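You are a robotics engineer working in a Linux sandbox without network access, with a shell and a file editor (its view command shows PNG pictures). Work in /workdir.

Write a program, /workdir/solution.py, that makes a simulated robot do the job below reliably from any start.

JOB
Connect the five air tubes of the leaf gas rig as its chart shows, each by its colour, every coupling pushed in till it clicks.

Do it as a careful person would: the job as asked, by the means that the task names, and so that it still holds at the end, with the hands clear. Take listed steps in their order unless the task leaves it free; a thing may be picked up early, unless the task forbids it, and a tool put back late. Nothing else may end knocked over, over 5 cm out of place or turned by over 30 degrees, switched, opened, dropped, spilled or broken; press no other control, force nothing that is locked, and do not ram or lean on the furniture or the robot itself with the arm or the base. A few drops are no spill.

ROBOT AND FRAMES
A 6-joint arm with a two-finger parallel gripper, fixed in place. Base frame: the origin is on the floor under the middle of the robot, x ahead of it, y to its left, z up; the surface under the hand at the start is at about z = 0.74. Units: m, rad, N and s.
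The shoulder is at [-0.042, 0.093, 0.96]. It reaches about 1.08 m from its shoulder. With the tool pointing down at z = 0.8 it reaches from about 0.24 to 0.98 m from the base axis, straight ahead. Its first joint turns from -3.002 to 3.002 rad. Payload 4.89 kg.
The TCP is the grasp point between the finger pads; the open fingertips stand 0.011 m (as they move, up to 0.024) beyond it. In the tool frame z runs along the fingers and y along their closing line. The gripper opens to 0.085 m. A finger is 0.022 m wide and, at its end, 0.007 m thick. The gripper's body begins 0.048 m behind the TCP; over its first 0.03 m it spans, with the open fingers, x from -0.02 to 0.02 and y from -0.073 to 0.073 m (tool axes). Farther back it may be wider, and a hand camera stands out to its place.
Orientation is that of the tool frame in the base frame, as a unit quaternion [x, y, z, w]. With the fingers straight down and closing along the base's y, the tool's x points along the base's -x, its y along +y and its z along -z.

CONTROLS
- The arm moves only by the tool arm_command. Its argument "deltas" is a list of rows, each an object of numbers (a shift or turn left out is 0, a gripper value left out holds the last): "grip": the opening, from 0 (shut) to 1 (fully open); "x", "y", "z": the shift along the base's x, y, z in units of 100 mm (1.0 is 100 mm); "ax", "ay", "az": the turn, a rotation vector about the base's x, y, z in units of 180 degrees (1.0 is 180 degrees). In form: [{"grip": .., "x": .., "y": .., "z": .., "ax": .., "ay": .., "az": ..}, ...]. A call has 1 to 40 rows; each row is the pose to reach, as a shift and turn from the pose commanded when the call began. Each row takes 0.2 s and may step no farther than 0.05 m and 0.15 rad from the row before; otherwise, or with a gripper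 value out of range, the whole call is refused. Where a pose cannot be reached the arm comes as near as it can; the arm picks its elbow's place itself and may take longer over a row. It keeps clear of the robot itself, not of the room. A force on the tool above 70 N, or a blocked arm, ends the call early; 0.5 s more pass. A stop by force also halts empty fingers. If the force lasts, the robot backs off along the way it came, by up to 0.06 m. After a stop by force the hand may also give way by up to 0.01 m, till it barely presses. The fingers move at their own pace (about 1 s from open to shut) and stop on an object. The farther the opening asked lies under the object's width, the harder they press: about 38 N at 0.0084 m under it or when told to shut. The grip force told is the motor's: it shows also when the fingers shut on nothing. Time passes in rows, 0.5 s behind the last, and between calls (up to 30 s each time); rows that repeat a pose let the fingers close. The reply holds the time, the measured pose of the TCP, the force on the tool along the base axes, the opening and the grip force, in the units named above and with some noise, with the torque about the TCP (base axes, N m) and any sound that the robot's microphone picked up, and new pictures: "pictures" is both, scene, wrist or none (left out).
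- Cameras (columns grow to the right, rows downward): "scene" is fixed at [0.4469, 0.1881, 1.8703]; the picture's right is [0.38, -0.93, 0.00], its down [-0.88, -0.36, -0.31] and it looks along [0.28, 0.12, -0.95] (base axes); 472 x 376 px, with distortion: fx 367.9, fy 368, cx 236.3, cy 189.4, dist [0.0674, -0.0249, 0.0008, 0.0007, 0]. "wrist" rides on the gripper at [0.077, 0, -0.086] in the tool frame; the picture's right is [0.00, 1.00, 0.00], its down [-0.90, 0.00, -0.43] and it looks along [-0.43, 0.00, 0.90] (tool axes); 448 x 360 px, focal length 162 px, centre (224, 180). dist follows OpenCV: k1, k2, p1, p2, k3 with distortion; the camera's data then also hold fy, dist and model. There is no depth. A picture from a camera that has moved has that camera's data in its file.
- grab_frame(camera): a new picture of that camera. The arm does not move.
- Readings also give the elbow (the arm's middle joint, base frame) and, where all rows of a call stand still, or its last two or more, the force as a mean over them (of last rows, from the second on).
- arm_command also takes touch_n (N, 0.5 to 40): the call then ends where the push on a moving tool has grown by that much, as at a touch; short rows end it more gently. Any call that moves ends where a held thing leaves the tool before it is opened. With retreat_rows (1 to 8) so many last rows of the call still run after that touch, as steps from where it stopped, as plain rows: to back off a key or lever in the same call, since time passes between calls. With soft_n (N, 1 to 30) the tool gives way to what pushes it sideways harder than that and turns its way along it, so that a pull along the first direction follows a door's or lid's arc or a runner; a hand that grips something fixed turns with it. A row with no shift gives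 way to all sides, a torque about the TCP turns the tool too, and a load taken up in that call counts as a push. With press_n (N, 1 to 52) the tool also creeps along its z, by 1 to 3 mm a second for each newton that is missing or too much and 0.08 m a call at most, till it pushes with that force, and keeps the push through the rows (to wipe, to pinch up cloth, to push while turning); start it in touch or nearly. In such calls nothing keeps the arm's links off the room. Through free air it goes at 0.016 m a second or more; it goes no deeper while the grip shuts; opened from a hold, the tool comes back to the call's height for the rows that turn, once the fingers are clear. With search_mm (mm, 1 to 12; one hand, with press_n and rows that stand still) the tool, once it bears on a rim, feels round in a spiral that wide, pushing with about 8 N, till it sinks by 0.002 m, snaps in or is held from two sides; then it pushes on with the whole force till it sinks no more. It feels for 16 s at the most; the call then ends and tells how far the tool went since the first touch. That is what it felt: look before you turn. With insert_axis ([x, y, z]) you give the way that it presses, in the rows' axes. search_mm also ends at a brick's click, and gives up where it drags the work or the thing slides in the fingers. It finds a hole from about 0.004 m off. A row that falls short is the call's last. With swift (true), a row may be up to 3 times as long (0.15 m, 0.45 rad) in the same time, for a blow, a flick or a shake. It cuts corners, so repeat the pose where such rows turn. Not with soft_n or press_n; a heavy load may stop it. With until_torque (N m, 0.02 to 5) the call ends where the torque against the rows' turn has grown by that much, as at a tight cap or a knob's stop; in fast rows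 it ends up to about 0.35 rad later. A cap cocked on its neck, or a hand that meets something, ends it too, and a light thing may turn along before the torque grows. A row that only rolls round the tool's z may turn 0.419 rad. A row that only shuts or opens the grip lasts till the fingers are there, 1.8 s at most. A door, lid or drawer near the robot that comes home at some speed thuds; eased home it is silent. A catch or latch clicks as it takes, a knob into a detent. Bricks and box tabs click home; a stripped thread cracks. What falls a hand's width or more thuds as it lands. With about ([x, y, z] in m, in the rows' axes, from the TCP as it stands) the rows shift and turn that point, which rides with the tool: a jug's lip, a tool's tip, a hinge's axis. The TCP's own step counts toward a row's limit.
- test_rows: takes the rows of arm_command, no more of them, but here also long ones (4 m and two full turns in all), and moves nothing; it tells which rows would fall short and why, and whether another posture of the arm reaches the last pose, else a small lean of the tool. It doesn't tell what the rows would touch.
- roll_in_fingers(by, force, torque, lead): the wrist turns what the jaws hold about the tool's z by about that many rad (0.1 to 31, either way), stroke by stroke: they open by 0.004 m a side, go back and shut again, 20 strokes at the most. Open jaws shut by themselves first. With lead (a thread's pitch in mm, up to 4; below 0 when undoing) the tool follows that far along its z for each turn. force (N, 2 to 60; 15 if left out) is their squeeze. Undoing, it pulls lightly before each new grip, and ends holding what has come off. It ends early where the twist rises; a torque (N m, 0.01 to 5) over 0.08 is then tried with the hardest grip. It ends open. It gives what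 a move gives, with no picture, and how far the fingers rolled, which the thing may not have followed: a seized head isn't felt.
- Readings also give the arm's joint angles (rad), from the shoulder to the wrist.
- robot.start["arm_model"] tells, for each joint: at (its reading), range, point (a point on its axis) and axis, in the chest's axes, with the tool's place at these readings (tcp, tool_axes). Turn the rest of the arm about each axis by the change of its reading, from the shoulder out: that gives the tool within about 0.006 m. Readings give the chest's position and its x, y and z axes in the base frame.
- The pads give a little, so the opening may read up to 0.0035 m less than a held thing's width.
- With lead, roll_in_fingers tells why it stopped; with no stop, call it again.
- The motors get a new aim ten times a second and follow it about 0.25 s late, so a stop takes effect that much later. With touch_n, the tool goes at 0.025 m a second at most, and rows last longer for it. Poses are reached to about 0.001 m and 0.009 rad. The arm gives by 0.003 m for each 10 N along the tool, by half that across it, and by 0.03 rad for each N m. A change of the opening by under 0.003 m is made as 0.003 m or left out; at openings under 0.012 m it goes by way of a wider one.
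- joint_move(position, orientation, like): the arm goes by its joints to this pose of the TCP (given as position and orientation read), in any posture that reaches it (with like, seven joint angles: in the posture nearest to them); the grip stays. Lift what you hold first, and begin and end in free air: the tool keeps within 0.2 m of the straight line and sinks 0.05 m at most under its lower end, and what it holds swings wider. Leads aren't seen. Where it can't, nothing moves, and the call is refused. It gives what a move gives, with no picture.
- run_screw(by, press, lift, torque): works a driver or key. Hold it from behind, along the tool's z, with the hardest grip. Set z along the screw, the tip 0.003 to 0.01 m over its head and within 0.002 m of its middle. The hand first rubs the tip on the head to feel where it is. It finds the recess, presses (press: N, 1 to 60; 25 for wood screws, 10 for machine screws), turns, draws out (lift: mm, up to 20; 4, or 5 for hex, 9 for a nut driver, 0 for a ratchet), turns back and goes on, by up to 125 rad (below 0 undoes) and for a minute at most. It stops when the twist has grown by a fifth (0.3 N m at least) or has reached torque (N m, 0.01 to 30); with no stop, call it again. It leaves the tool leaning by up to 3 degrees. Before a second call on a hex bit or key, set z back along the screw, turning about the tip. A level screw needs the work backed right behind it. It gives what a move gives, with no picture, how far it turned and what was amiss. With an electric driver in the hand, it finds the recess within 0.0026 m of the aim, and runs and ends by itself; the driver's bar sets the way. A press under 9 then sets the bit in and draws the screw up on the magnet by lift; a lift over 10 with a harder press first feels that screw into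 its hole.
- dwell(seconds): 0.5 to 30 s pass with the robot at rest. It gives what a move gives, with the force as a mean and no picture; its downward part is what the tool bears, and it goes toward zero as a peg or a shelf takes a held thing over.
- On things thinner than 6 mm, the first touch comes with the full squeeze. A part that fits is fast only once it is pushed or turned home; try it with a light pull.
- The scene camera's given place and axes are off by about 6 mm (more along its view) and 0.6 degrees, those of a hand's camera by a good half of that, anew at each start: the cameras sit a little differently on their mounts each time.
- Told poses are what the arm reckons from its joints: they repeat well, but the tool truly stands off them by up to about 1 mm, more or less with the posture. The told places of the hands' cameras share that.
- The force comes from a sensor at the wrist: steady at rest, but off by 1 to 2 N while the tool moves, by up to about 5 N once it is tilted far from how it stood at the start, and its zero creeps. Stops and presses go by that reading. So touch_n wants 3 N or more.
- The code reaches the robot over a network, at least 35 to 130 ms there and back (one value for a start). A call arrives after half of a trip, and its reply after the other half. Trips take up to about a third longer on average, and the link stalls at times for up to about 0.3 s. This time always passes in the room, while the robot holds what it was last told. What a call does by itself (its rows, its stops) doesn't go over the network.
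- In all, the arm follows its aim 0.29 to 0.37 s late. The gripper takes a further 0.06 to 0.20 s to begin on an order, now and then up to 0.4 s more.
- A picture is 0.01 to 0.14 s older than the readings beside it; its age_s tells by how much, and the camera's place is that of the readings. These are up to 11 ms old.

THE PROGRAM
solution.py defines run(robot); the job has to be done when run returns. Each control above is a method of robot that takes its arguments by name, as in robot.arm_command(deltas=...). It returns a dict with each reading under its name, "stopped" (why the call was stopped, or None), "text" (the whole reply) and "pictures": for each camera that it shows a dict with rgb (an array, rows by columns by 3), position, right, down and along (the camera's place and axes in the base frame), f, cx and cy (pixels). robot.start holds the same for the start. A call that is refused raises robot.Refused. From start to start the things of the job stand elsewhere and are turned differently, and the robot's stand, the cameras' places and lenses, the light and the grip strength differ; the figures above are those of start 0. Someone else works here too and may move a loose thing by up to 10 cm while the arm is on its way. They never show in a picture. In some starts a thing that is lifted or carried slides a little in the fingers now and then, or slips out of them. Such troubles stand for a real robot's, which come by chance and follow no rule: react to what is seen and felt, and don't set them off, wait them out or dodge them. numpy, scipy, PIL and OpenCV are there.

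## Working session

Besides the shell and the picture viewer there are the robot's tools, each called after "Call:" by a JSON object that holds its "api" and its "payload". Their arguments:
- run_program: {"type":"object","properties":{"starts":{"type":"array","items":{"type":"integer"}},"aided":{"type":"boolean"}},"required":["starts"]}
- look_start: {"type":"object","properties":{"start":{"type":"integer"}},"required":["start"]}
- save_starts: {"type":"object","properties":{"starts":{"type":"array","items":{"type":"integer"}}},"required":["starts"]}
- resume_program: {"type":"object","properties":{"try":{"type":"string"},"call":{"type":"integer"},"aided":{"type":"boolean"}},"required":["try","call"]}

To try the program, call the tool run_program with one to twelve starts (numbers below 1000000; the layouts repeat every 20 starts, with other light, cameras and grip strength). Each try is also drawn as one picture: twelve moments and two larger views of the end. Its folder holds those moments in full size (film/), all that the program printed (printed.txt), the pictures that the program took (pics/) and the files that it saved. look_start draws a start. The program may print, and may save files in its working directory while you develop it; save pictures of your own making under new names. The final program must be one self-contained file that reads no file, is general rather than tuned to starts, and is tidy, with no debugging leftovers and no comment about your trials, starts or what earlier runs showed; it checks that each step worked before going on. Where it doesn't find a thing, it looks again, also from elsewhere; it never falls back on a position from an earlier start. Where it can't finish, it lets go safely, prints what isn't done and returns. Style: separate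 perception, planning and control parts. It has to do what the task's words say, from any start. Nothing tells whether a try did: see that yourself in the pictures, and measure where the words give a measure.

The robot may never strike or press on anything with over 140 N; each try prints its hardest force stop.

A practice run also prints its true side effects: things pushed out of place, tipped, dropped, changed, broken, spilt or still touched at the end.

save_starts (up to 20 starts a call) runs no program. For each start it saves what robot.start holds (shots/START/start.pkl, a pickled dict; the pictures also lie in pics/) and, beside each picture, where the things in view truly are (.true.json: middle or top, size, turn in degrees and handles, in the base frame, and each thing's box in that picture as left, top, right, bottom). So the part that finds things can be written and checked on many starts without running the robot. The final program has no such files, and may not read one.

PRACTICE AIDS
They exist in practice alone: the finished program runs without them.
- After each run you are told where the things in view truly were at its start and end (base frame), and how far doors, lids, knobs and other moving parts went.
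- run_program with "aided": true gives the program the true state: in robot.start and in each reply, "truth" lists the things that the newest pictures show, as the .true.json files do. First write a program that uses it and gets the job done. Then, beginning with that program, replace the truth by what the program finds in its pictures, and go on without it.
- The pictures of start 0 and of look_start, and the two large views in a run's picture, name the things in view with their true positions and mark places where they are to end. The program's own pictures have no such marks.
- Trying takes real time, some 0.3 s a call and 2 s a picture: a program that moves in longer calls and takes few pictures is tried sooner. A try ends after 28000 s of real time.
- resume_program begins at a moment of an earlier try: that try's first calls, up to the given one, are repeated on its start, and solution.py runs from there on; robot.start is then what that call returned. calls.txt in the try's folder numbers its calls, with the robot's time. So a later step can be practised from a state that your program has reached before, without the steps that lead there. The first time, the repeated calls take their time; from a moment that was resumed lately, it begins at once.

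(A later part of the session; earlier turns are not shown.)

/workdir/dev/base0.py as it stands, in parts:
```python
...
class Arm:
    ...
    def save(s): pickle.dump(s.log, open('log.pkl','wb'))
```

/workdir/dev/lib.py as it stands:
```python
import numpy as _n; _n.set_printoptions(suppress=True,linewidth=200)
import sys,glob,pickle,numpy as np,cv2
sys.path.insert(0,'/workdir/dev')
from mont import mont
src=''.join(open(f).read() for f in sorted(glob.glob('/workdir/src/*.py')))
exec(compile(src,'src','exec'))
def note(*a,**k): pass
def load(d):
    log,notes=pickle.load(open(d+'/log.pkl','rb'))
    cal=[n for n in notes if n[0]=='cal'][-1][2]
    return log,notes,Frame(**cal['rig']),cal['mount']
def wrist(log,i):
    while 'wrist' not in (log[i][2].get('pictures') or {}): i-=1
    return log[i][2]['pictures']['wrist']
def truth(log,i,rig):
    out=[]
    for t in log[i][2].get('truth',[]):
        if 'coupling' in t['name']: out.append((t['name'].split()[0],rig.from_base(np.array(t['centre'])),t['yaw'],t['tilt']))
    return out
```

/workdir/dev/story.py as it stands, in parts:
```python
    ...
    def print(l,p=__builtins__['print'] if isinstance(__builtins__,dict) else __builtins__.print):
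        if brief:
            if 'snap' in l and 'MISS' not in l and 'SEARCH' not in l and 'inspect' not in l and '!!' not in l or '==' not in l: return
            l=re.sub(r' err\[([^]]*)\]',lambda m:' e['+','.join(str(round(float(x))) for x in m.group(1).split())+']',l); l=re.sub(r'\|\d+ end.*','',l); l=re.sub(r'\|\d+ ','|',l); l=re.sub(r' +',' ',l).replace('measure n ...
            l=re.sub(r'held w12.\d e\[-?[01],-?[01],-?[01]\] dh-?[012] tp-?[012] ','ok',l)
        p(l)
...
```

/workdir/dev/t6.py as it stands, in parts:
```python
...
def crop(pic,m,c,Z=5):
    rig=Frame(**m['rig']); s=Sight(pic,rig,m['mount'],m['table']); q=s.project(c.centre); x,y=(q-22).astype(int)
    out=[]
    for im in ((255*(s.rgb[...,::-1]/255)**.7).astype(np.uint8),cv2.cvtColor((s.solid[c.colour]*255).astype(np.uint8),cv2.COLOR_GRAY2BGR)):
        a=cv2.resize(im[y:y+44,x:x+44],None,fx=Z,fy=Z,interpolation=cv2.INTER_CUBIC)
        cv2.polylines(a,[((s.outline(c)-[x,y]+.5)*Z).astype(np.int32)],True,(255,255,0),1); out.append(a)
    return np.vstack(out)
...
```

Call:
{"api": "run_program", "payload": {"starts": [7000,7101,7202,7303,7404,7505,7606,7707,7808,7909], "aided": false}}

```text
start 7000: the program ran to its end; ended at 815 s after 307 calls; force stops 0; side effects: none; picture: runs/036_start7000/film.png
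truly, at the start (base frame, m): red tube middle [0.909, 0.122, 0.745]; red coupling middle [0.915, 0.218, 0.746], turned -20.0 degrees; red coupling middle [0.976, 0.193, 0.747], turned -25.0 degrees; yellow tube middle [0.553, 0.558, 0.743]; yellow coupling middle [0.619, 0.631, 0.746], turned -14.0 degrees; green tube middle [0.932, 0.115, 0.744]; green coupling middle [1.016, 0.16, 0.746], turned -82.0 degrees; green coupling middle [1.028, 0.1, 0.746], turned -81.0 degrees; blue tube middle [0.398, 0.605, 0.743]; blue coupling middle [0.414, 0.698, 0.746], turned -26.0 degrees; blue coupling middle [0.463, 0.675, 0.746], turned -26.0 degrees; purple tube middle [0.681, 0.241, 0.743]; purple coupling middle [0.641, 0.327, 0.746], turned 9.0 degrees; purple coupling middle [0.694, 0.335, 0.746], turned 9.0 degrees
truly, at the end (base frame, m): red tube middle [0.564, 0.388, 0.762]; red coupling middle [0.579, 0.493, 0.78], turned -45.0 degrees; red coupling middle [0.668, 0.404, 0.78], turned -45.0 degrees; yellow tube middle [0.587, 0.368, 0.761]; yellow coupling middle [0.608, 0.463, 0.78], turned -45.0 degrees; yellow coupling middle [0.698, 0.374, 0.78], turned -45.0 degrees; green tube middle [0.674, 0.36, 0.792]; green coupling middle [0.637, 0.433, 0.779], turned -46.0 degrees; green coupling middle [0.727, 0.344, 0.78], turned -45.0 degrees; blue tube middle [0.725, 0.222, 0.762]; blue coupling middle [0.757, 0.314, 0.78], turned -45.0 degrees; blue coupling middle [0.816, 0.255, 0.78], turned -45.0 degrees; purple tube middle [0.754, 0.194, 0.761]; purple coupling middle [0.787, 0.285, 0.78], turned -45.0 degrees; purple coupling middle [0.846, 0.225, 0.78], turned -45.0 degrees; tube chart middle [0.921, 0.555, 0.873], turned -45.0 degrees
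All five tubes are connected.

start 7101: the program ran to its end; ended at 644 s after 253 calls; force stops 0; side effects: none; picture: runs/036_start7101/film.png
truly, at the start (base frame, m): red tube middle [0.728, 0.199, 0.743]; red coupling middle [0.746, 0.292, 0.746], turned -27.0 degrees; red coupling middle [0.794, 0.268, 0.746], turned -27.0 degrees; yellow tube middle [0.447, 0.67, 0.743]; green tube middle [0.84, 0.175, 0.743]; green coupling middle [0.922, 0.223, 0.746], turned -76.0 degrees; green coupling middle [0.935, 0.171, 0.746], turned -76.0 degrees; blue tube middle [0.207, 0.623, 0.743]; blue coupling middle [0.264, 0.698, 0.746], turned -53.0 degrees; blue coupling middle [0.297, 0.655, 0.746], turned -53.0 degrees; purple tube middle [0.63, 0.368, 0.743]; purple coupling middle [0.548, 0.416, 0.746], turned 43.0 degrees; purple coupling middle [0.588, 0.453, 0.746], turned 43.0 degrees
truly, at the end (base frame, m): red tube middle [0.458, 0.494, 0.761]; red coupling middle [0.473, 0.598, 0.78], turned -45.0 degrees; red coupling middle [0.562, 0.51, 0.78], turned -45.0 degrees; yellow tube middle [0.483, 0.469, 0.762]; yellow coupling middle [0.502, 0.569, 0.78], turned -45.0 degrees; yellow coupling middle [0.591, 0.48, 0.78], turned -45.0 degrees; green tube middle [0.515, 0.435, 0.764]; green coupling middle [0.532, 0.539, 0.78], turned -45.0 degrees; green coupling middle [0.621, 0.45, 0.78], turned -45.0 degrees; blue tube middle [0.618, 0.33, 0.761]; blue coupling middle [0.651, 0.42, 0.78], turned -45.0 degrees; blue coupling middle [0.71, 0.361, 0.78], turned -45.0 degrees; purple tube middle [0.648, 0.3, 0.76]; purple coupling middle [0.681, 0.391, 0.779], turned -45.0 degrees; purple coupling middle [0.74, 0.331,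 0.78], turned -45.0 degrees; tube chart middle [0.876, 0.619, 0.873], turned -51.0 degrees
All five tubes are connected.

start 7202: the program ran to its end; ended at 736 s after 292 calls; force stops 0; side effects: none; picture: runs/036_start7202/film.png
truly, at the start (base frame, m): red tube middle [0.834, 0.3, 0.744]; red coupling middle [0.927, 0.312, 0.746], turned -65.0 degrees; yellow tube middle [0.378, 0.601, 0.743]; yellow coupling middle [0.445, 0.668, 0.746], turned -62.0 degrees; yellow coupling middle [0.471, 0.62, 0.746], turned -62.0 degrees; green tube middle [0.947, 0.2, 0.743]; green coupling middle [1.003, 0.278, 0.746], turned -52.0 degrees; green coupling middle [1.036, 0.235, 0.746], turned -52.0 degrees; blue tube middle [0.416, 0.791, 0.743]; blue coupling middle [0.437, 0.883, 0.746], turned -29.0 degrees; blue coupling middle [0.485, 0.857, 0.746], turned -29.0 degrees; purple tube middle [0.756, 0.305, 0.744]; purple coupling middle [0.669, 0.341, 0.746], turned 51.0 degrees; purple coupling middle [0.702, 0.384, 0.746], turned 52.0 degrees
truly, at the end (base frame, m): red tube middle [0.493, 0.529, 0.764]; red coupling middle [0.508, 0.634, 0.78], turned -45.0 degrees; red coupling middle [0.597, 0.545, 0.781], turned -45.0 degrees; yellow tube middle [0.523, 0.5, 0.762]; yellow coupling middle [0.538, 0.604, 0.78], turned -45.0 degrees; yellow coupling middle [0.627, 0.515, 0.78], turned -45.0 degrees; green tube middle [0.552, 0.471, 0.761]; green coupling middle [0.567, 0.574, 0.78], turned -45.0 degrees; green coupling middle [0.657, 0.485, 0.78], turned -45.0 degrees; blue tube middle [0.654, 0.363, 0.762]; blue coupling middle [0.686, 0.455, 0.78], turned -45.0 degrees; blue coupling middle [0.745, 0.396, 0.78],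 turned -45.0 degrees; purple tube middle [0.684, 0.335, 0.761]; purple coupling middle [0.716, 0.426, 0.78], turned -45.0 degrees; purple coupling middle [0.775, 0.367, 0.78], turned -45.0 degrees; tube chart middle [0.776, 0.761, 0.873], turned -36.0 degrees
truly, parts that move: glass office door turns from 0 (shut) to 100 (open) degrees: 92 at the start, 92 to 92 on the way, 92 at the end
All five tubes are connected.

start 7303: the program ran to its end; ended at 670 s after 260 calls; force stops 0; side effects: none; picture: runs/036_start7303/film.png
truly, at the start (base frame, m): red tube middle [0.975, 0.212, 0.743]; red coupling middle [0.96, 0.306, 0.746], turned -7.0 degrees; red coupling middle [1.013, 0.299, 0.746], turned -7.0 degrees; yellow tube middle [0.397, 0.573, 0.743]; yellow coupling middle [0.402, 0.667, 0.746], turned -20.0 degrees; yellow coupling middle [0.453, 0.649, 0.746], turned -20.0 degrees; green tube middle [1.002, 0.192, 0.745]; green coupling middle [1.056, 0.267, 0.747], turned -57.0 degrees; green coupling middle [1.095, 0.226, 0.746], turned -54.0 degrees; blue tube middle [0.362, 0.668, 0.743]; blue coupling middle [0.366, 0.763, 0.746], turned -18.0 degrees; blue coupling middle [0.417, 0.745, 0.746], turned -18.0 degrees; purple tube middle [0.709, 0.322, 0.743]; purple coupling middle [0.615, 0.333, 0.746], turned 67.0 degrees; purple coupling middle [0.636, 0.382, 0.746], turned 67.0 degrees
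truly, at the end (base frame, m): red tube middle [0.528, 0.494, 0.764]; red coupling middle [0.544, 0.599, 0.78], turned -45.0 degrees; red coupling middle [0.632, 0.509, 0.78], turned -45.0 degrees; yellow tube middle [0.558, 0.465, 0.762]; yellow coupling middle [0.573, 0.569, 0.78], turned -45.0 degrees; yellow coupling middle [0.662, 0.48, 0.78], turned -45.0 degrees; green tube middle [0.586, 0.436, 0.761]; green coupling middle [0.602, 0.539, 0.781], turned -45.0 degrees; green coupling middle [0.691, 0.45, 0.78], turned -45.0 degrees; blue tube middle [0.69, 0.328, 0.762]; blue coupling middle [0.721, 0.42, 0.78], turned -45.0 degrees; blue coupling middle [0.781, 0.361, 0.78], turned -45.0 degrees; purple tube middle [0.72, 0.299, 0.76]; purple coupling middle [0.751, 0.391, 0.78], turned -45.0 degrees; purple coupling middle [0.81, 0.331, 0.78], turned -44.0 degrees; tube chart middle [0.897, 0.661, 0.873], turned -39.0 degrees
All five tubes are connected.

start 7404: the program ran to its end; ended at 616 s after 251 calls; force stops 0; side effects: none; picture: runs/036_start7404/film.png
truly, at the start (base frame, m): red tube middle [0.804, 0.127, 0.743]; red coupling middle [0.823, 0.22, 0.746], turned -27.0 degrees; red coupling middle [0.87, 0.194, 0.746], turned -30.0 degrees; yellow tube middle [0.539, 0.619, 0.743]; yellow coupling middle [0.556, 0.711, 0.746], turned -24.0 degrees; yellow coupling middle [0.605, 0.689, 0.746], turned -24.0 degrees; green tube middle [0.83, 0.025, 0.743]; green coupling middle [0.889, 0.09, 0.746], turned -60.0 degrees; green coupling middle [0.917, 0.066, 0.746], turned -53.0 degrees; blue tube middle [0.402, 0.792, 0.743]; blue coupling middle [0.487, 0.835, 0.746], turned -79.0 degrees; blue coupling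 middle [0.497, 0.782, 0.746], turned -79.0 degrees; purple tube middle [0.72, 0.322, 0.743]; purple coupling middle [0.67, 0.403, 0.746], turned 15.0 degrees; purple coupling middle [0.722, 0.417, 0.746], turned 15.0 degrees
truly, at the end (base frame, m): red tube middle [0.564, 0.459, 0.761]; red coupling middle [0.578, 0.563, 0.78], turned -45.0 degrees; red coupling middle [0.668, 0.474, 0.78], turned -45.0 degrees; yellow tube middle [0.591, 0.432, 0.762]; yellow coupling middle [0.608, 0.533, 0.78], turned -45.0 degrees; yellow coupling middle [0.698, 0.445, 0.78], turned -45.0 degrees; green tube middle [0.621, 0.4, 0.764]; green coupling middle [0.638, 0.503, 0.78], turned -45.0 degrees; green coupling middle [0.727, 0.414, 0.78], turned -45.0 degrees; blue tube middle [0.724, 0.295, 0.761]; blue coupling middle [0.757, 0.385, 0.78], turned -45.0 degrees; blue coupling middle [0.816, 0.326, 0.78], turned -45.0 degrees; purple tube middle [0.754, 0.265, 0.761]; purple coupling middle [0.787, 0.355, 0.78], turned -45.0 degrees; purple coupling middle [0.846, 0.296, 0.78], turned -46.0 degrees; tube chart middle [0.885, 0.642, 0.873], turned -50.0 degrees
All five tubes are connected.

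start 7505: the program ran to its end; ended at 634 s after 250 calls; force stops 0; side effects: none; picture: runs/036_start7505/film.png
truly, at the start (base frame, m): red tube middle [0.77, 0.017, 0.745]; red coupling middle [0.796, 0.108, 0.747], turned -32.0 degrees; red coupling middle [0.843, 0.079, 0.747], turned -33.0 degrees; yellow tube middle [0.366, 0.529, 0.743]; yellow coupling middle [0.451, 0.569, 0.746], turned -81.0 degrees; yellow coupling middle [0.46, 0.516, 0.746], turned -81.0 degrees; green tube middle [0.816, 0.068, 0.743]; green coupling middle [0.904, 0.105, 0.746], turned -84.0 degrees; green coupling middle [0.91, 0.052, 0.746], turned -84.0 degrees; blue tube middle [0.358, 0.682, 0.743]; blue coupling middle [0.396, 0.768, 0.746], turned -40.0 degrees; blue coupling middle [0.438, 0.734, 0.746], turned -40.0 degrees; purple tube middle [0.597, 0.147, 0.743]; purple coupling middle [0.521, 0.203, 0.746], turned 37.0 degrees; purple coupling middle [0.564, 0.235, 0.746], turned 37.0 degrees
truly, at the end (base frame, m): red tube middle [0.493, 0.387, 0.765]; red coupling middle [0.508, 0.493, 0.78], turned -45.0 degrees; red coupling middle [0.597, 0.404, 0.78], turned -45.0 degrees; yellow tube middle [0.522, 0.358, 0.763]; yellow coupling middle [0.538, 0.463, 0.78], turned -45.0 degrees; yellow coupling middle [0.627, 0.374, 0.78], turned -45.0 degrees; green tube middle [0.552, 0.329, 0.76]; green coupling middle [0.568, 0.433, 0.78], turned -45.0 degrees; green coupling middle [0.657, 0.344, 0.779], turned -45.0 degrees; blue tube middle [0.654, 0.222, 0.763]; blue coupling middle [0.686, 0.314, 0.78], turned -45.0 degrees; blue coupling middle [0.746, 0.255, 0.78], turned -45.0 degrees; purple tube middle [0.685, 0.193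, 0.761]; purple coupling middle [0.716, 0.285, 0.78], turned -45.0 degrees; purple coupling middle [0.775, 0.225, 0.78], turned -45.0 degrees; tube chart middle [0.801, 0.606, 0.873], turned -43.0 degrees
truly, parts that move: glass office door turns from 0 (shut) to 100 (open) degrees: 92 at the start, 92 to 92 on the way, 92 at the end
All five tubes are connected.

start 7606: the program ran to its end; ended at 686 s after 266 calls; force stops 0; side effects: none; picture: runs/036_start7606/film.png
truly, at the start (base frame, m): red tube middle [0.767, 0.057, 0.743]; red coupling middle [0.758, 0.151, 0.746], turned -11.0 degrees; red coupling middle [0.811, 0.141, 0.746], turned -11.0 degrees; yellow tube middle [0.43, 0.466, 0.743]; yellow coupling middle [0.444, 0.56, 0.746], turned -25.0 degrees; yellow coupling middle [0.493, 0.537, 0.746], turned -25.0 degrees; green tube middle [1.033, 0.001, 0.743]; green coupling middle [1.039, 0.096, 0.746], turned -20.0 degrees; green coupling middle [1.089, 0.078, 0.746], turned -20.0 degrees; blue tube middle [0.346, 0.544, 0.743]; blue coupling middle [0.357, 0.638, 0.746], turned -23.0 degrees; blue coupling middle [0.407, 0.618, 0.746], turned -23.0 degrees; purple tube middle [0.633, 0.161, 0.743]; purple coupling middle [0.542, 0.184, 0.746], turned 59.0 degrees; purple coupling middle [0.569, 0.231, 0.746], turned 59.0 degrees
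truly, at the end (base frame, m): red tube middle [0.529, 0.353, 0.761]; red coupling middle [0.544, 0.457, 0.78], turned -45.0 degrees; red coupling middle [0.633, 0.368, 0.78], turned -45.0 degrees; yellow tube middle [0.557, 0.324, 0.762]; yellow coupling middle [0.573, 0.428, 0.78], turned -45.0 degrees; yellow coupling middle [0.662, 0.338, 0.78], turned -46.0 degrees; green tube middle [0.586, 0.294, 0.763]; green coupling middle [0.603, 0.398, 0.78], turned -45.0 degrees; green coupling middle [0.692, 0.309, 0.78], turned -45.0 degrees; blue tube middle [0.689, 0.188, 0.761]; blue coupling middle [0.722, 0.279, 0.78], turned -45.0 degrees; blue coupling middle [0.781, 0.22, 0.781], turned -46.0 degrees; purple tube middle [0.719, 0.159, 0.761]; purple coupling middle [0.751, 0.249, 0.78], turned -45.0 degrees; purple coupling middle [0.81, 0.19, 0.78], turned -45.0 degrees; tube chart middle [0.946, 0.428, 0.873], turned -45.0 degrees
truly, parts that move: glass office door turns from 0 (shut) to 100 (open) degrees: 92 at the start, 92 to 92 on the way, 92 at the end
All five tubes are connected.

start 7707: the program ran to its end; ended at 749 s after 294 calls; force stops 0; side effects: none; picture: runs/036_start7707/film.png
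truly, at the start (base frame, m): red tube middle [0.86, 0.264, 0.743]; red coupling middle [0.874, 0.358, 0.746], turned -26.0 degrees; red coupling middle [0.923, 0.334, 0.746], turned -26.0 degrees; yellow tube middle [0.365, 0.662, 0.743]; yellow coupling middle [0.408, 0.746, 0.746], turned -43.0 degrees; yellow coupling middle [0.447, 0.709, 0.746], turned -43.0 degrees; green tube middle [0.724, 0.099, 0.743]; green coupling middle [0.762, 0.186, 0.746], turned -40.0 degrees; green coupling middle [0.804, 0.151, 0.746], turned -40.0 degrees; blue tube middle [0.27, 0.714, 0.743]; blue coupling middle [0.31, 0.8, 0.746], turned -41.0 degrees; blue coupling middle [0.35, 0.765, 0.746], turned -41.0 degrees; purple tube middle [0.728, 0.192, 0.743]; purple coupling middle [0.71, 0.262, 0.746], turned 25.0 degrees; purple coupling middle [0.759, 0.284, 0.746], turned 25.0 degrees
truly, at the end (base frame, m): red tube middle [0.457, 0.495, 0.763]; red coupling middle [0.473, 0.599, 0.78], turned -45.0 degrees; red coupling middle [0.562, 0.51, 0.78], turned -45.0 degrees; yellow tube middle [0.487, 0.466, 0.761]; yellow coupling middle [0.502, 0.569, 0.78], turned -45.0 degrees; yellow coupling middle [0.591, 0.48, 0.78], turned -45.0 degrees; green tube middle [0.547, 0.442, 0.803]; green coupling middle [0.532, 0.539, 0.78], turned -45.0 degrees; green coupling middle [0.621, 0.45, 0.78], turned -45.0 degrees; blue tube middle [0.62, 0.329, 0.761]; blue coupling middle [0.651, 0.421, 0.78], turned -45.0 degrees; blue coupling middle [0.71, 0.361, 0.78], turned -45.0 degrees; purple tube middle [0.637, 0.328, 0.761]; purple coupling middle [0.681, 0.391, 0.78], turned -45.0 degrees; purple coupling middle [0.74, 0.331, 0.78], turned -45.0 degrees; tube chart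 middle [0.828, 0.673, 0.873], turned -50.0 degrees
truly, parts that move: glass office door turns from 0 (shut) to 100 (open) degrees: 92 at the start, 92 to 92 on the way, 92 at the end
All five tubes are connected.

start 7808: the program ran to its end; ended at 657 s after 267 calls; force stops 0; side effects: none; picture: runs/036_start7808/film.png
truly, at the start (base frame, m): red tube middle [0.837, 0.234, 0.743]; red coupling middle [0.922, 0.276, 0.746], turned -80.0 degrees; red coupling middle [0.931, 0.223, 0.746], turned -80.0 degrees; yellow tube middle [0.339, 0.455, 0.743]; yellow coupling middle [0.423, 0.498, 0.746], turned -79.0 degrees; yellow coupling middle [0.433, 0.445, 0.746], turned -79.0 degrees; green tube middle [0.865, 0.096, 0.743]; green coupling middle [0.94, 0.155, 0.746], turned -68.0 degrees; green coupling middle [0.96, 0.105, 0.746], turned -68.0 degrees; blue tube middle [0.316, 0.566, 0.743]; blue coupling middle [0.302, 0.66, 0.746], turned -8.0 degrees; blue coupling middle [0.356, 0.653, 0.746], turned -8.0 degrees; purple tube middle [0.663, 0.312, 0.743]; purple coupling middle [0.578, 0.348, 0.746], turned 56.0 degrees; purple coupling middle [0.608, 0.392, 0.746], turned 56.0 degrees
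truly, at the end (base frame, m): red tube middle [0.458, 0.422, 0.764]; red coupling middle [0.473, 0.528, 0.78], turned -45.0 degrees; red coupling middle [0.562, 0.439, 0.78], turned -45.0 degrees; yellow tube middle [0.487, 0.394, 0.763]; yellow coupling middle [0.503, 0.498, 0.78], turned -45.0 degrees; yellow coupling middle [0.592, 0.409, 0.78], turned -45.0 degrees; green tube middle [0.516, 0.365, 0.759]; green coupling middle [0.532, 0.469, 0.78], turned -45.0 degrees; green coupling middle [0.621, 0.379, 0.779], turned -45.0 degrees; blue tube middle [0.619, 0.257, 0.762]; blue coupling middle [0.65, 0.349, 0.78], turned -45.0 degrees; blue coupling middle [0.71, 0.29, 0.78], turned -45.0 degrees; purple tube middle [0.645, 0.234, 0.761]; purple coupling middle [0.68, 0.32, 0.78], turned -45.0 degrees; purple coupling middle [0.74, 0.261, 0.78], turned -45.0 degrees; tube chart middle [0.813, 0.583, 0.873], turned -44.0 degrees
truly, parts that move: glass office door turns from 0 (shut) to 100 (open) degrees: 92 at the start, 92 to 92 on the way, 92 at the end
All five tubes are connected.

start 7909: the program ran to its end; ended at 725 s after 275 calls; force stops 0; side effects: none; picture: runs/036_start7909/film.png
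truly, at the start (base frame, m): red tube middle [0.772, 0.142, 0.743]; red coupling middle [0.794, 0.234, 0.746], turned -30.0 degrees; red coupling middle [0.841, 0.206, 0.746], turned -30.0 degrees; yellow tube middle [0.299, 0.654, 0.743]; yellow coupling middle [0.357, 0.733, 0.746], turned -65.0 degrees; yellow coupling middle [0.38, 0.685, 0.746], turned -65.0 degrees; green tube middle [0.778, 0.013, 0.743]; green coupling middle [0.808, 0.103, 0.746], turned -35.0 degrees; green coupling middle [0.852, 0.072, 0.746], turned -35.0 degrees; blue tube middle [0.193, 0.541, 0.743]; blue coupling middle [0.192, 0.636, 0.746], turned -16.0 degrees; blue coupling middle [0.244, 0.621, 0.746], turned -16.0 degrees; purple tube middle [0.58, 0.221, 0.743]; purple coupling middle [0.485, 0.215, 0.746], turned 77.0 degrees; purple coupling middle [0.497, 0.267, 0.746], turned 77.0 degrees
truly, at the end (base frame, m): red tube middle [0.386, 0.422, 0.765]; red coupling middle [0.402, 0.528, 0.78], turned -45.0 degrees; red coupling middle [0.491, 0.439, 0.78], turned -45.0 degrees; yellow tube middle [0.424, 0.388, 0.763]; yellow coupling middle [0.431, 0.498, 0.78], turned -45.0 degrees; yellow coupling middle [0.521, 0.409, 0.78], turned -45.0 degrees; green tube middle [0.446, 0.364, 0.761]; green coupling middle [0.462, 0.469, 0.78], turned -45.0 degrees; green coupling middle [0.551, 0.38, 0.78], turned -45.0 degrees; blue tube middle [0.549, 0.258, 0.762]; blue coupling middle [0.58, 0.35, 0.78], turned -45.0 degrees; blue coupling middle [0.64, 0.29, 0.78], turned -45.0 degrees; purple tube middle [0.578, 0.229, 0.761]; purple coupling middle [0.61, 0.32, 0.78], turned -45.0 degrees; purple coupling middle [0.669, 0.261, 0.78], turned -45.0 degrees; tube chart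 middle [0.799, 0.556, 0.873], turned -42.0 degrees
truly, parts that move: glass office door turns from 0 (shut) to 100 (open) degrees: 92 at the start, 92 to 92 on the way, 92 at the end
All five tubes are connected.
```

View /workdir/runs/036_start7000/film.png

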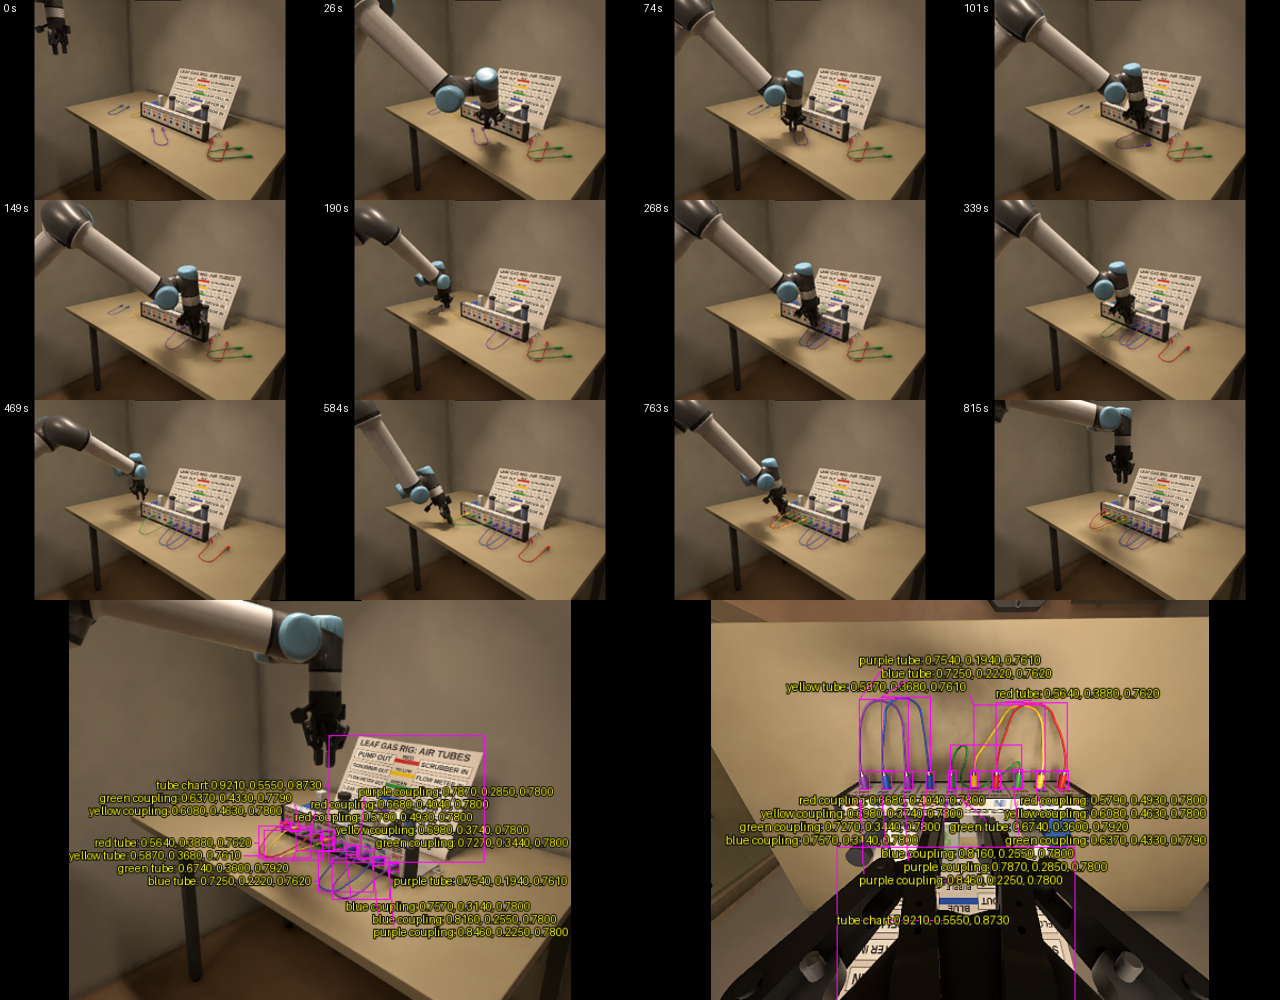

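View /workdir/runs/036_start7707/film.png

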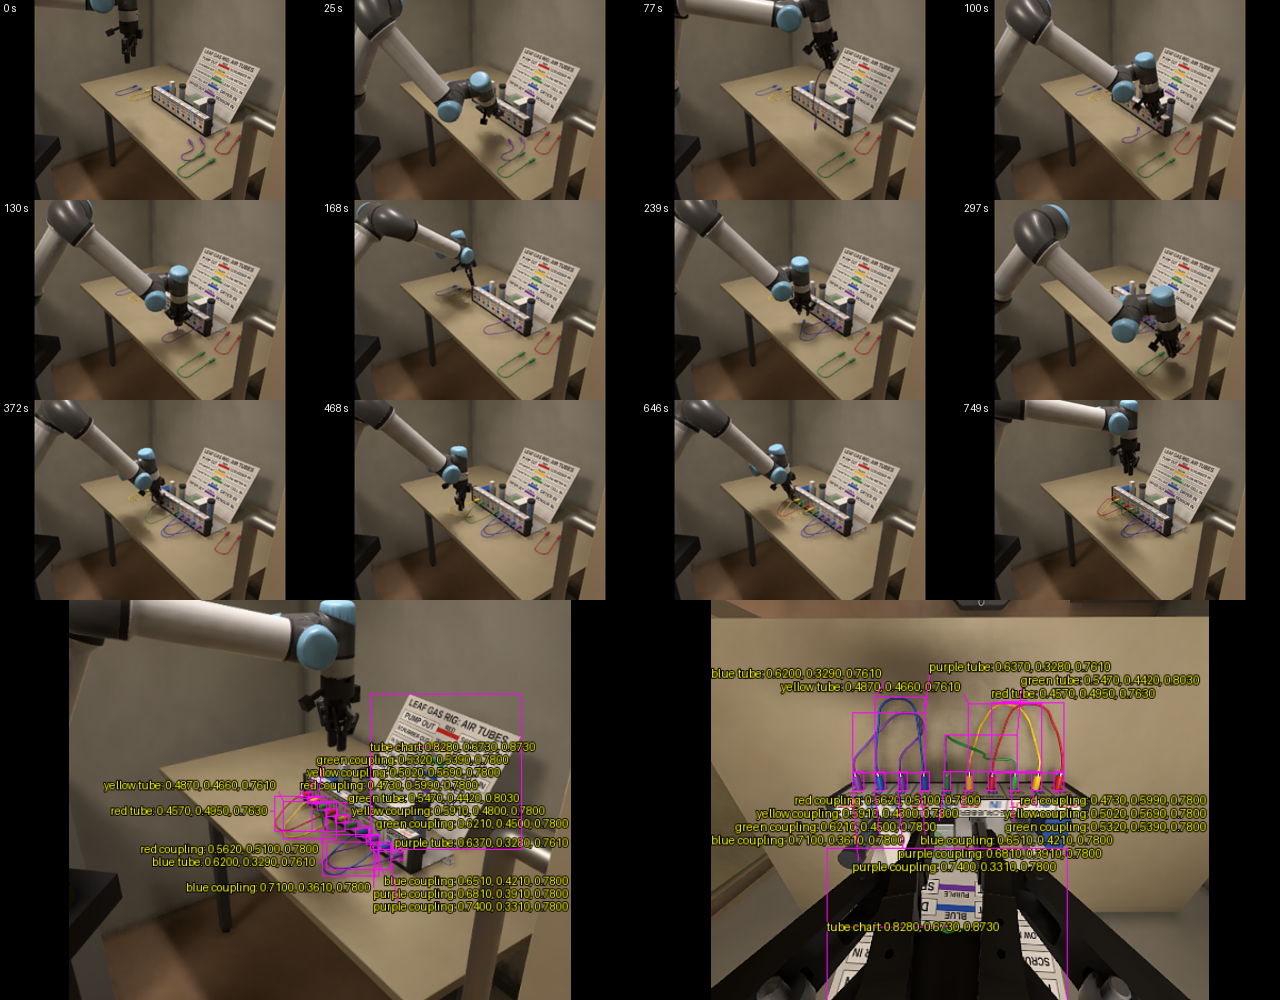

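```bash
cd /workdir && ls runs/036_start7000 runs/036_start7000/film && head -20 runs/036_start7000/calls.txt && for d in runs/035_* runs/036_*; do echo "$d snaps=$(grep -ci snap $d/calls.txt) pops=$(grep -ci '\bpop' $d/calls.txt) thud=$(grep -ci thud $d/calls.txt)"; done; cmp solution.py /tmp/sol_final_a.py && echo same
```

```text
runs/036_start7000:
calls.txt
film
film.png
pics
printed.txt
solution.py

runs/036_start7000/film:
00_0s.png
01_26s.png
02_74s.png
03_101s.png
04_149s.png
05_190s.png
06_268s.png
07_339s.png
08_469s.png
09_584s.png
10_763s.png
11_815s.png
1 5.7 s arm_command
2 7.9 s arm_command
3 10.7 s arm_command
4 13.4 s arm_command
5 16.4 s arm_command
6 20.4 s arm_command
7 23.3 s arm_command
8 26.1 s arm_command
9 30.8 s arm_command
10 35.7 s arm_command
11 39.6 s arm_command
12 43.4 s arm_command
13 46.8 s arm_command
14 53.2 s arm_command
15 59.6 s arm_command
16 63.0 s arm_command
17 68.1 s arm_command
18 69.7 s arm_command
19 71.8 s arm_command
20 73.0 s arm_command
runs/035_start5010 snaps=0 pops=0 thud=0
runs/035_start5111 snaps=0 pops=0 thud=0
runs/035_start5212 snaps=0 pops=0 thud=0
runs/035_start5313 snaps=0 pops=0 thud=0
runs/035_start5414 snaps=0 pops=0 thud=0
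runs/035_start5515 snaps=0 pops=0 thud=0
runs/035_start5616 snaps=0 pops=0 thud=0
runs/035_start5717 snaps=0 pops=0 thud=0
runs/035_start5818 snaps=0 pops=0 thud=0
runs/035_start5919 snaps=0 pops=0 thud=0
runs/035_start6003 snaps=0 pops=0 thud=0
runs/035_start6118 snaps=0 pops=0 thud=0
runs/036_start7000 snaps=0 pops=0 thud=0
runs/036_start7101 snaps=0 pops=0 thud=0
runs/036_start7202 snaps=0 pops=0 thud=0
runs/036_start7303 snaps=0 pops=0 thud=0
runs/036_start7404 snaps=0 pops=0 thud=0
runs/036_start7505 snaps=0 pops=0 thud=0
runs/036_start7606 snaps=0 pops=0 thud=0
runs/036_start7707 snaps=0 pops=0 thud=0
runs/036_start7808 snaps=0 pops=0 thud=0
runs/036_start7909 snaps=0 pops=0 thud=0
same
```

```bash
cd /workdir && python3 - <<'E'
import glob
from PIL import Image
ims=[]
for s in (7000,7707):
    fs=sorted(glob.glob(f'runs/036_start{s}/pics/*wrist.png'))
    print(s,len(fs),fs[-5:])
    for f in fs[-3:-1]:
        ims.append(Image.open(f).convert('RGB').crop((60,0,390,200)).resize((660,400),Image.LANCZOS))
    f=sorted(glob.glob(f'runs/036_start{s}/film/11*'))[0]
    print(Image.open(f).size)
m=Image.new('RGB',(1320,800))
for i,im in enumerate(ims): m.paste(im,((i%2)*660,(i//2)*400))
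m.save('/tmp/green_end.png')
E
cat dev/build.sh; sed -n 1,60p dev/story.py
```

```text
7000 78 ['runs/036_start7000/pics/350_wrist.png', 'runs/036_start7000/pics/351_wrist.png', 'runs/036_start7000/pics/352_wrist.png', 'runs/036_start7000/pics/353_wrist.png', 'runs/036_start7000/pics/355_wrist.png']
(640, 400)
7707 70 ['runs/036_start7707/pics/336_wrist.png', 'runs/036_start7707/pics/337_wrist.png', 'runs/036_start7707/pics/338_wrist.png', 'runs/036_start7707/pics/339_wrist.png', 'runs/036_start7707/pics/340_wrist.png']
(640, 400)
cd /workdir; cat src/*.py dev/rec.py > solution.py; python3 -m pyflakes solution.py 2>/dev/null || python3 -c "import ast;ast.parse(open('solution.py').read())"
from lib import *
import re
def C(d): return None if d is None else Coupling(**d)
def fc(d): return 'None' if d is None else f"{np.round(d['centre'],3)} h{np.degrees(wrap(d['heading'])):.0f} p{np.degrees(d['pitch']):.0f}"
def near_truth(log,i,rig,c):
    T=[t for t in truth(log,i,rig) if t[0]==c['colour']]
    if not T: return ''
    t=min(T,key=lambda t:np.linalg.norm(t[1]-c['centre']))
    return f" err{np.round((c['centre']-t[1])*1000,1)} dh{np.degrees(wrap(c['heading']+rig.yaw-np.radians(t[2]+90))):.0f} tp{90-t[3]:.0f}"
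def story(d,lo=0,hi=10**6,brief=False):
    log,notes,rig,mount=load(d); ev=[]
    for tag,i,k in notes:
        s=None
        if tag=='try': s='== '+k['colour']
        elif tag=='survey': s='survey '+str({c:len(v) for c,v in k['loose'].items()})
        elif tag=='measure': s=f"measure n{k['n']} "+(fc(k['coupling'])+near_truth(log,i,rig,k['coupling']) if k['coupling'] else 'NONE '+fc(k['rough']))
        elif tag=='grasp': g=k['grasp']; s='grasp '+('None' if g is None else f"tilt{np.degrees(g['pose']['tilt']):.0f} o{g['opening']} cost{g['cost']:.1f}")+f" port{k['port']} aside{k['aside']} c{k['cost']:.1f}"
        elif tag=='take': s=f"take short{k['short']*1000:.1f} w{k['width']*1000:.1f} {k['held']}"
        elif tag=='drag': g=k['grasp']; s=f"drag {'pinch' if g['coupling'] is None else 'coupling'} {g['pose']['tip'].round(3)} h{np.degrees(g['pose']['heading']):.0f} c{g['cost']:.1f} -> "+('None' if k['end'] is None else f"{k['end']['tip'].round(3)} h{np.degrees(k['end']['heading']):.0f}")
        elif tag=='pushed': s=('snap ' if k['ok'] else 'MISS '+k.get('outcome','')+' ')+' '.join('%g:%d'%t if isinstance(t,tuple) else '%g:%d'%tuple(t) for t in k['trail'])+' g'+str((k['give'][1:]*1000).round(1) if 'give' in k else '')
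        elif tag=='search': s=None if k['k']==0 else f"SEARCH{k['k']} n{k['n']}"
        elif tag=='port': s=f"p{k['port']}:"+('None' if k['gap'] is None else '%.1f'%(k['gap']*1000))
        elif tag=='cover': s='c%.2f'%k['cover']
        elif tag=='put_down': s='put_down '+str(k['end']['tip'].round(3))
        elif tag=='held':
            r=log[i][2]; g=k['grasp']; G=Grasp(Pose(**g['pose']),0,0,C(g['coupling']))
            p=Pose.of_tool(rig.from_base(np.array(r['position'])),rig.axes.T@Rotation.from_quat(r['orientation']).as_matrix()); c=G.coupling_at(p)
            s=f"held w{r['grip_width']*1000:.1f}"+near_truth(log,i,rig,c.__dict__)+''.join(f' {a}={np.round(b,4)}' for a,b in k.items() if a!='grasp')
        elif tag not in('fit','cal'): s=tag+' '+str(k)[:200]
        if s: ev.append((i,s))
    for i,(n,kw,r) in enumerate(log):
        if r.get('stopped') and not ({'touch_n','search_mm'}&set(kw)): ev.append((i-.1,'!! stopped: '+r['stopped'][:120]))
        if 'out of reach' in r.get('text',''): ev.append((i-.1,'!! reach'))
        if r.get('heard') and r['heard']!='snap': ev.append((i-.1,'!! heard '+r['heard']))
    line=''
    def print(l,p=__builtins__['print'] if isinstance(__builtins__,dict) else __builtins__.print):
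        if brief:
            if 'snap' in l and 'MISS' not in l and 'SEARCH' not in l and 'inspect' not in l and '!!' not in l or '==' not in l: return
            l=re.sub(r' err\[([^]]*)\]',lambda m:' e['+','.join(str(round(float(x))) for x in m.group(1).split())+']',l); l=re.sub(r'\|\d+ end.*','',l); l=re.sub(r'\|\d+ ','|',l); l=re.sub(r' +',' ',l).replace('measure n3','m').replace('take short0.0 ','take ').replace('grasp tilt','g').replace(' o0.03 ',' ').replace('asideNone c0.0','')
            l=re.sub(r'held w12.\d e\[-?[01],-?[01],-?[01]\] dh-?[012] tp-?[012] ','ok',l)
        p(l)
    for i,s in sorted(ev,key=lambda e:e[0]):
        if lo<=i<=hi:
            if s.startswith('=='): print(line); line=f'[{i}] {s}'
            else: line+=f' |{round(i)} {s}'
    print(line)
if __name__=='__main__':
    if sys.argv[1]=='-b':
        for a in sys.argv[2:]:
            for d in sorted(glob.glob('runs/'+a)): print('#',d); story(d,brief=True)
    else: story(glob.glob('runs/'+sys.argv[1])[0],*map(int,sys.argv[2:]))
```

View /tmp/green_end.png

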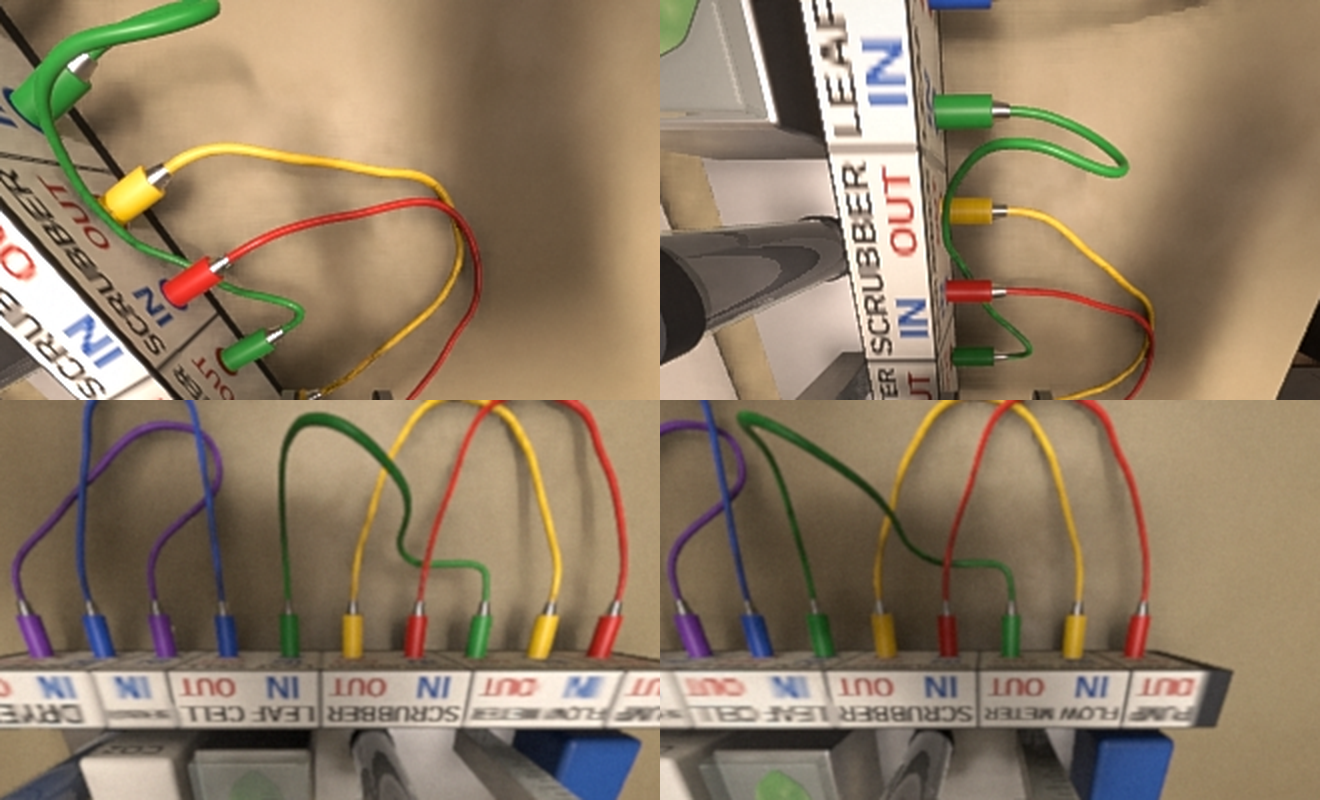

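```bash
cd /workdir && sh dev/build.sh && tail -30 solution.py
```

```text
import pickle as _pk
class _Rec:
    def __init__(s, robot):
        s._r=robot; s.start=robot.start; s.Refused=robot.Refused; s.log=[('start',{},robot.start)]
    def __getattr__(s, name):
        fn=getattr(s._r,name)
        def call(**kw):
            rep=fn(**kw)
            s.log.append((name,{a:b for a,b in kw.items() if a!='deltas'},rep))
            return rep
        return call
_NOTES=[]; _T=[0]
_REC=[None]
def note(tag,_scout=None,**kw):
    if _scout: _scout.look_at(-0.1,0.0,0.32)
    if tag=='trail': _T[0]=kw; return
    if tag=='pushed': kw={**kw,**_T[0]}
    _NOTES.append((tag,len(_REC[0].log)-1,_plain(kw)))
    if tag=='end': print('seated',len(kw['seated']),'tries',[sum(n[0]=='try' and n[2]['colour']==c for n in _NOTES) for c in COLOURS])
_run=run
def run(robot):
    r=_Rec(robot); _REC[0]=r
    try: _run(r)
    finally:
        _pk.dump((r.log,_NOTES),open('log.pkl','wb'))
def _plain(x):
    if isinstance(x,(list,tuple)): return [_plain(a) for a in x]
    if isinstance(x,dict): return {k:_plain(v) for k,v in x.items()}
    if hasattr(x,'__dataclass_fields__'): return {k:_plain(getattr(x,k)) for k in x.__dataclass_fields__}
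    return x
```

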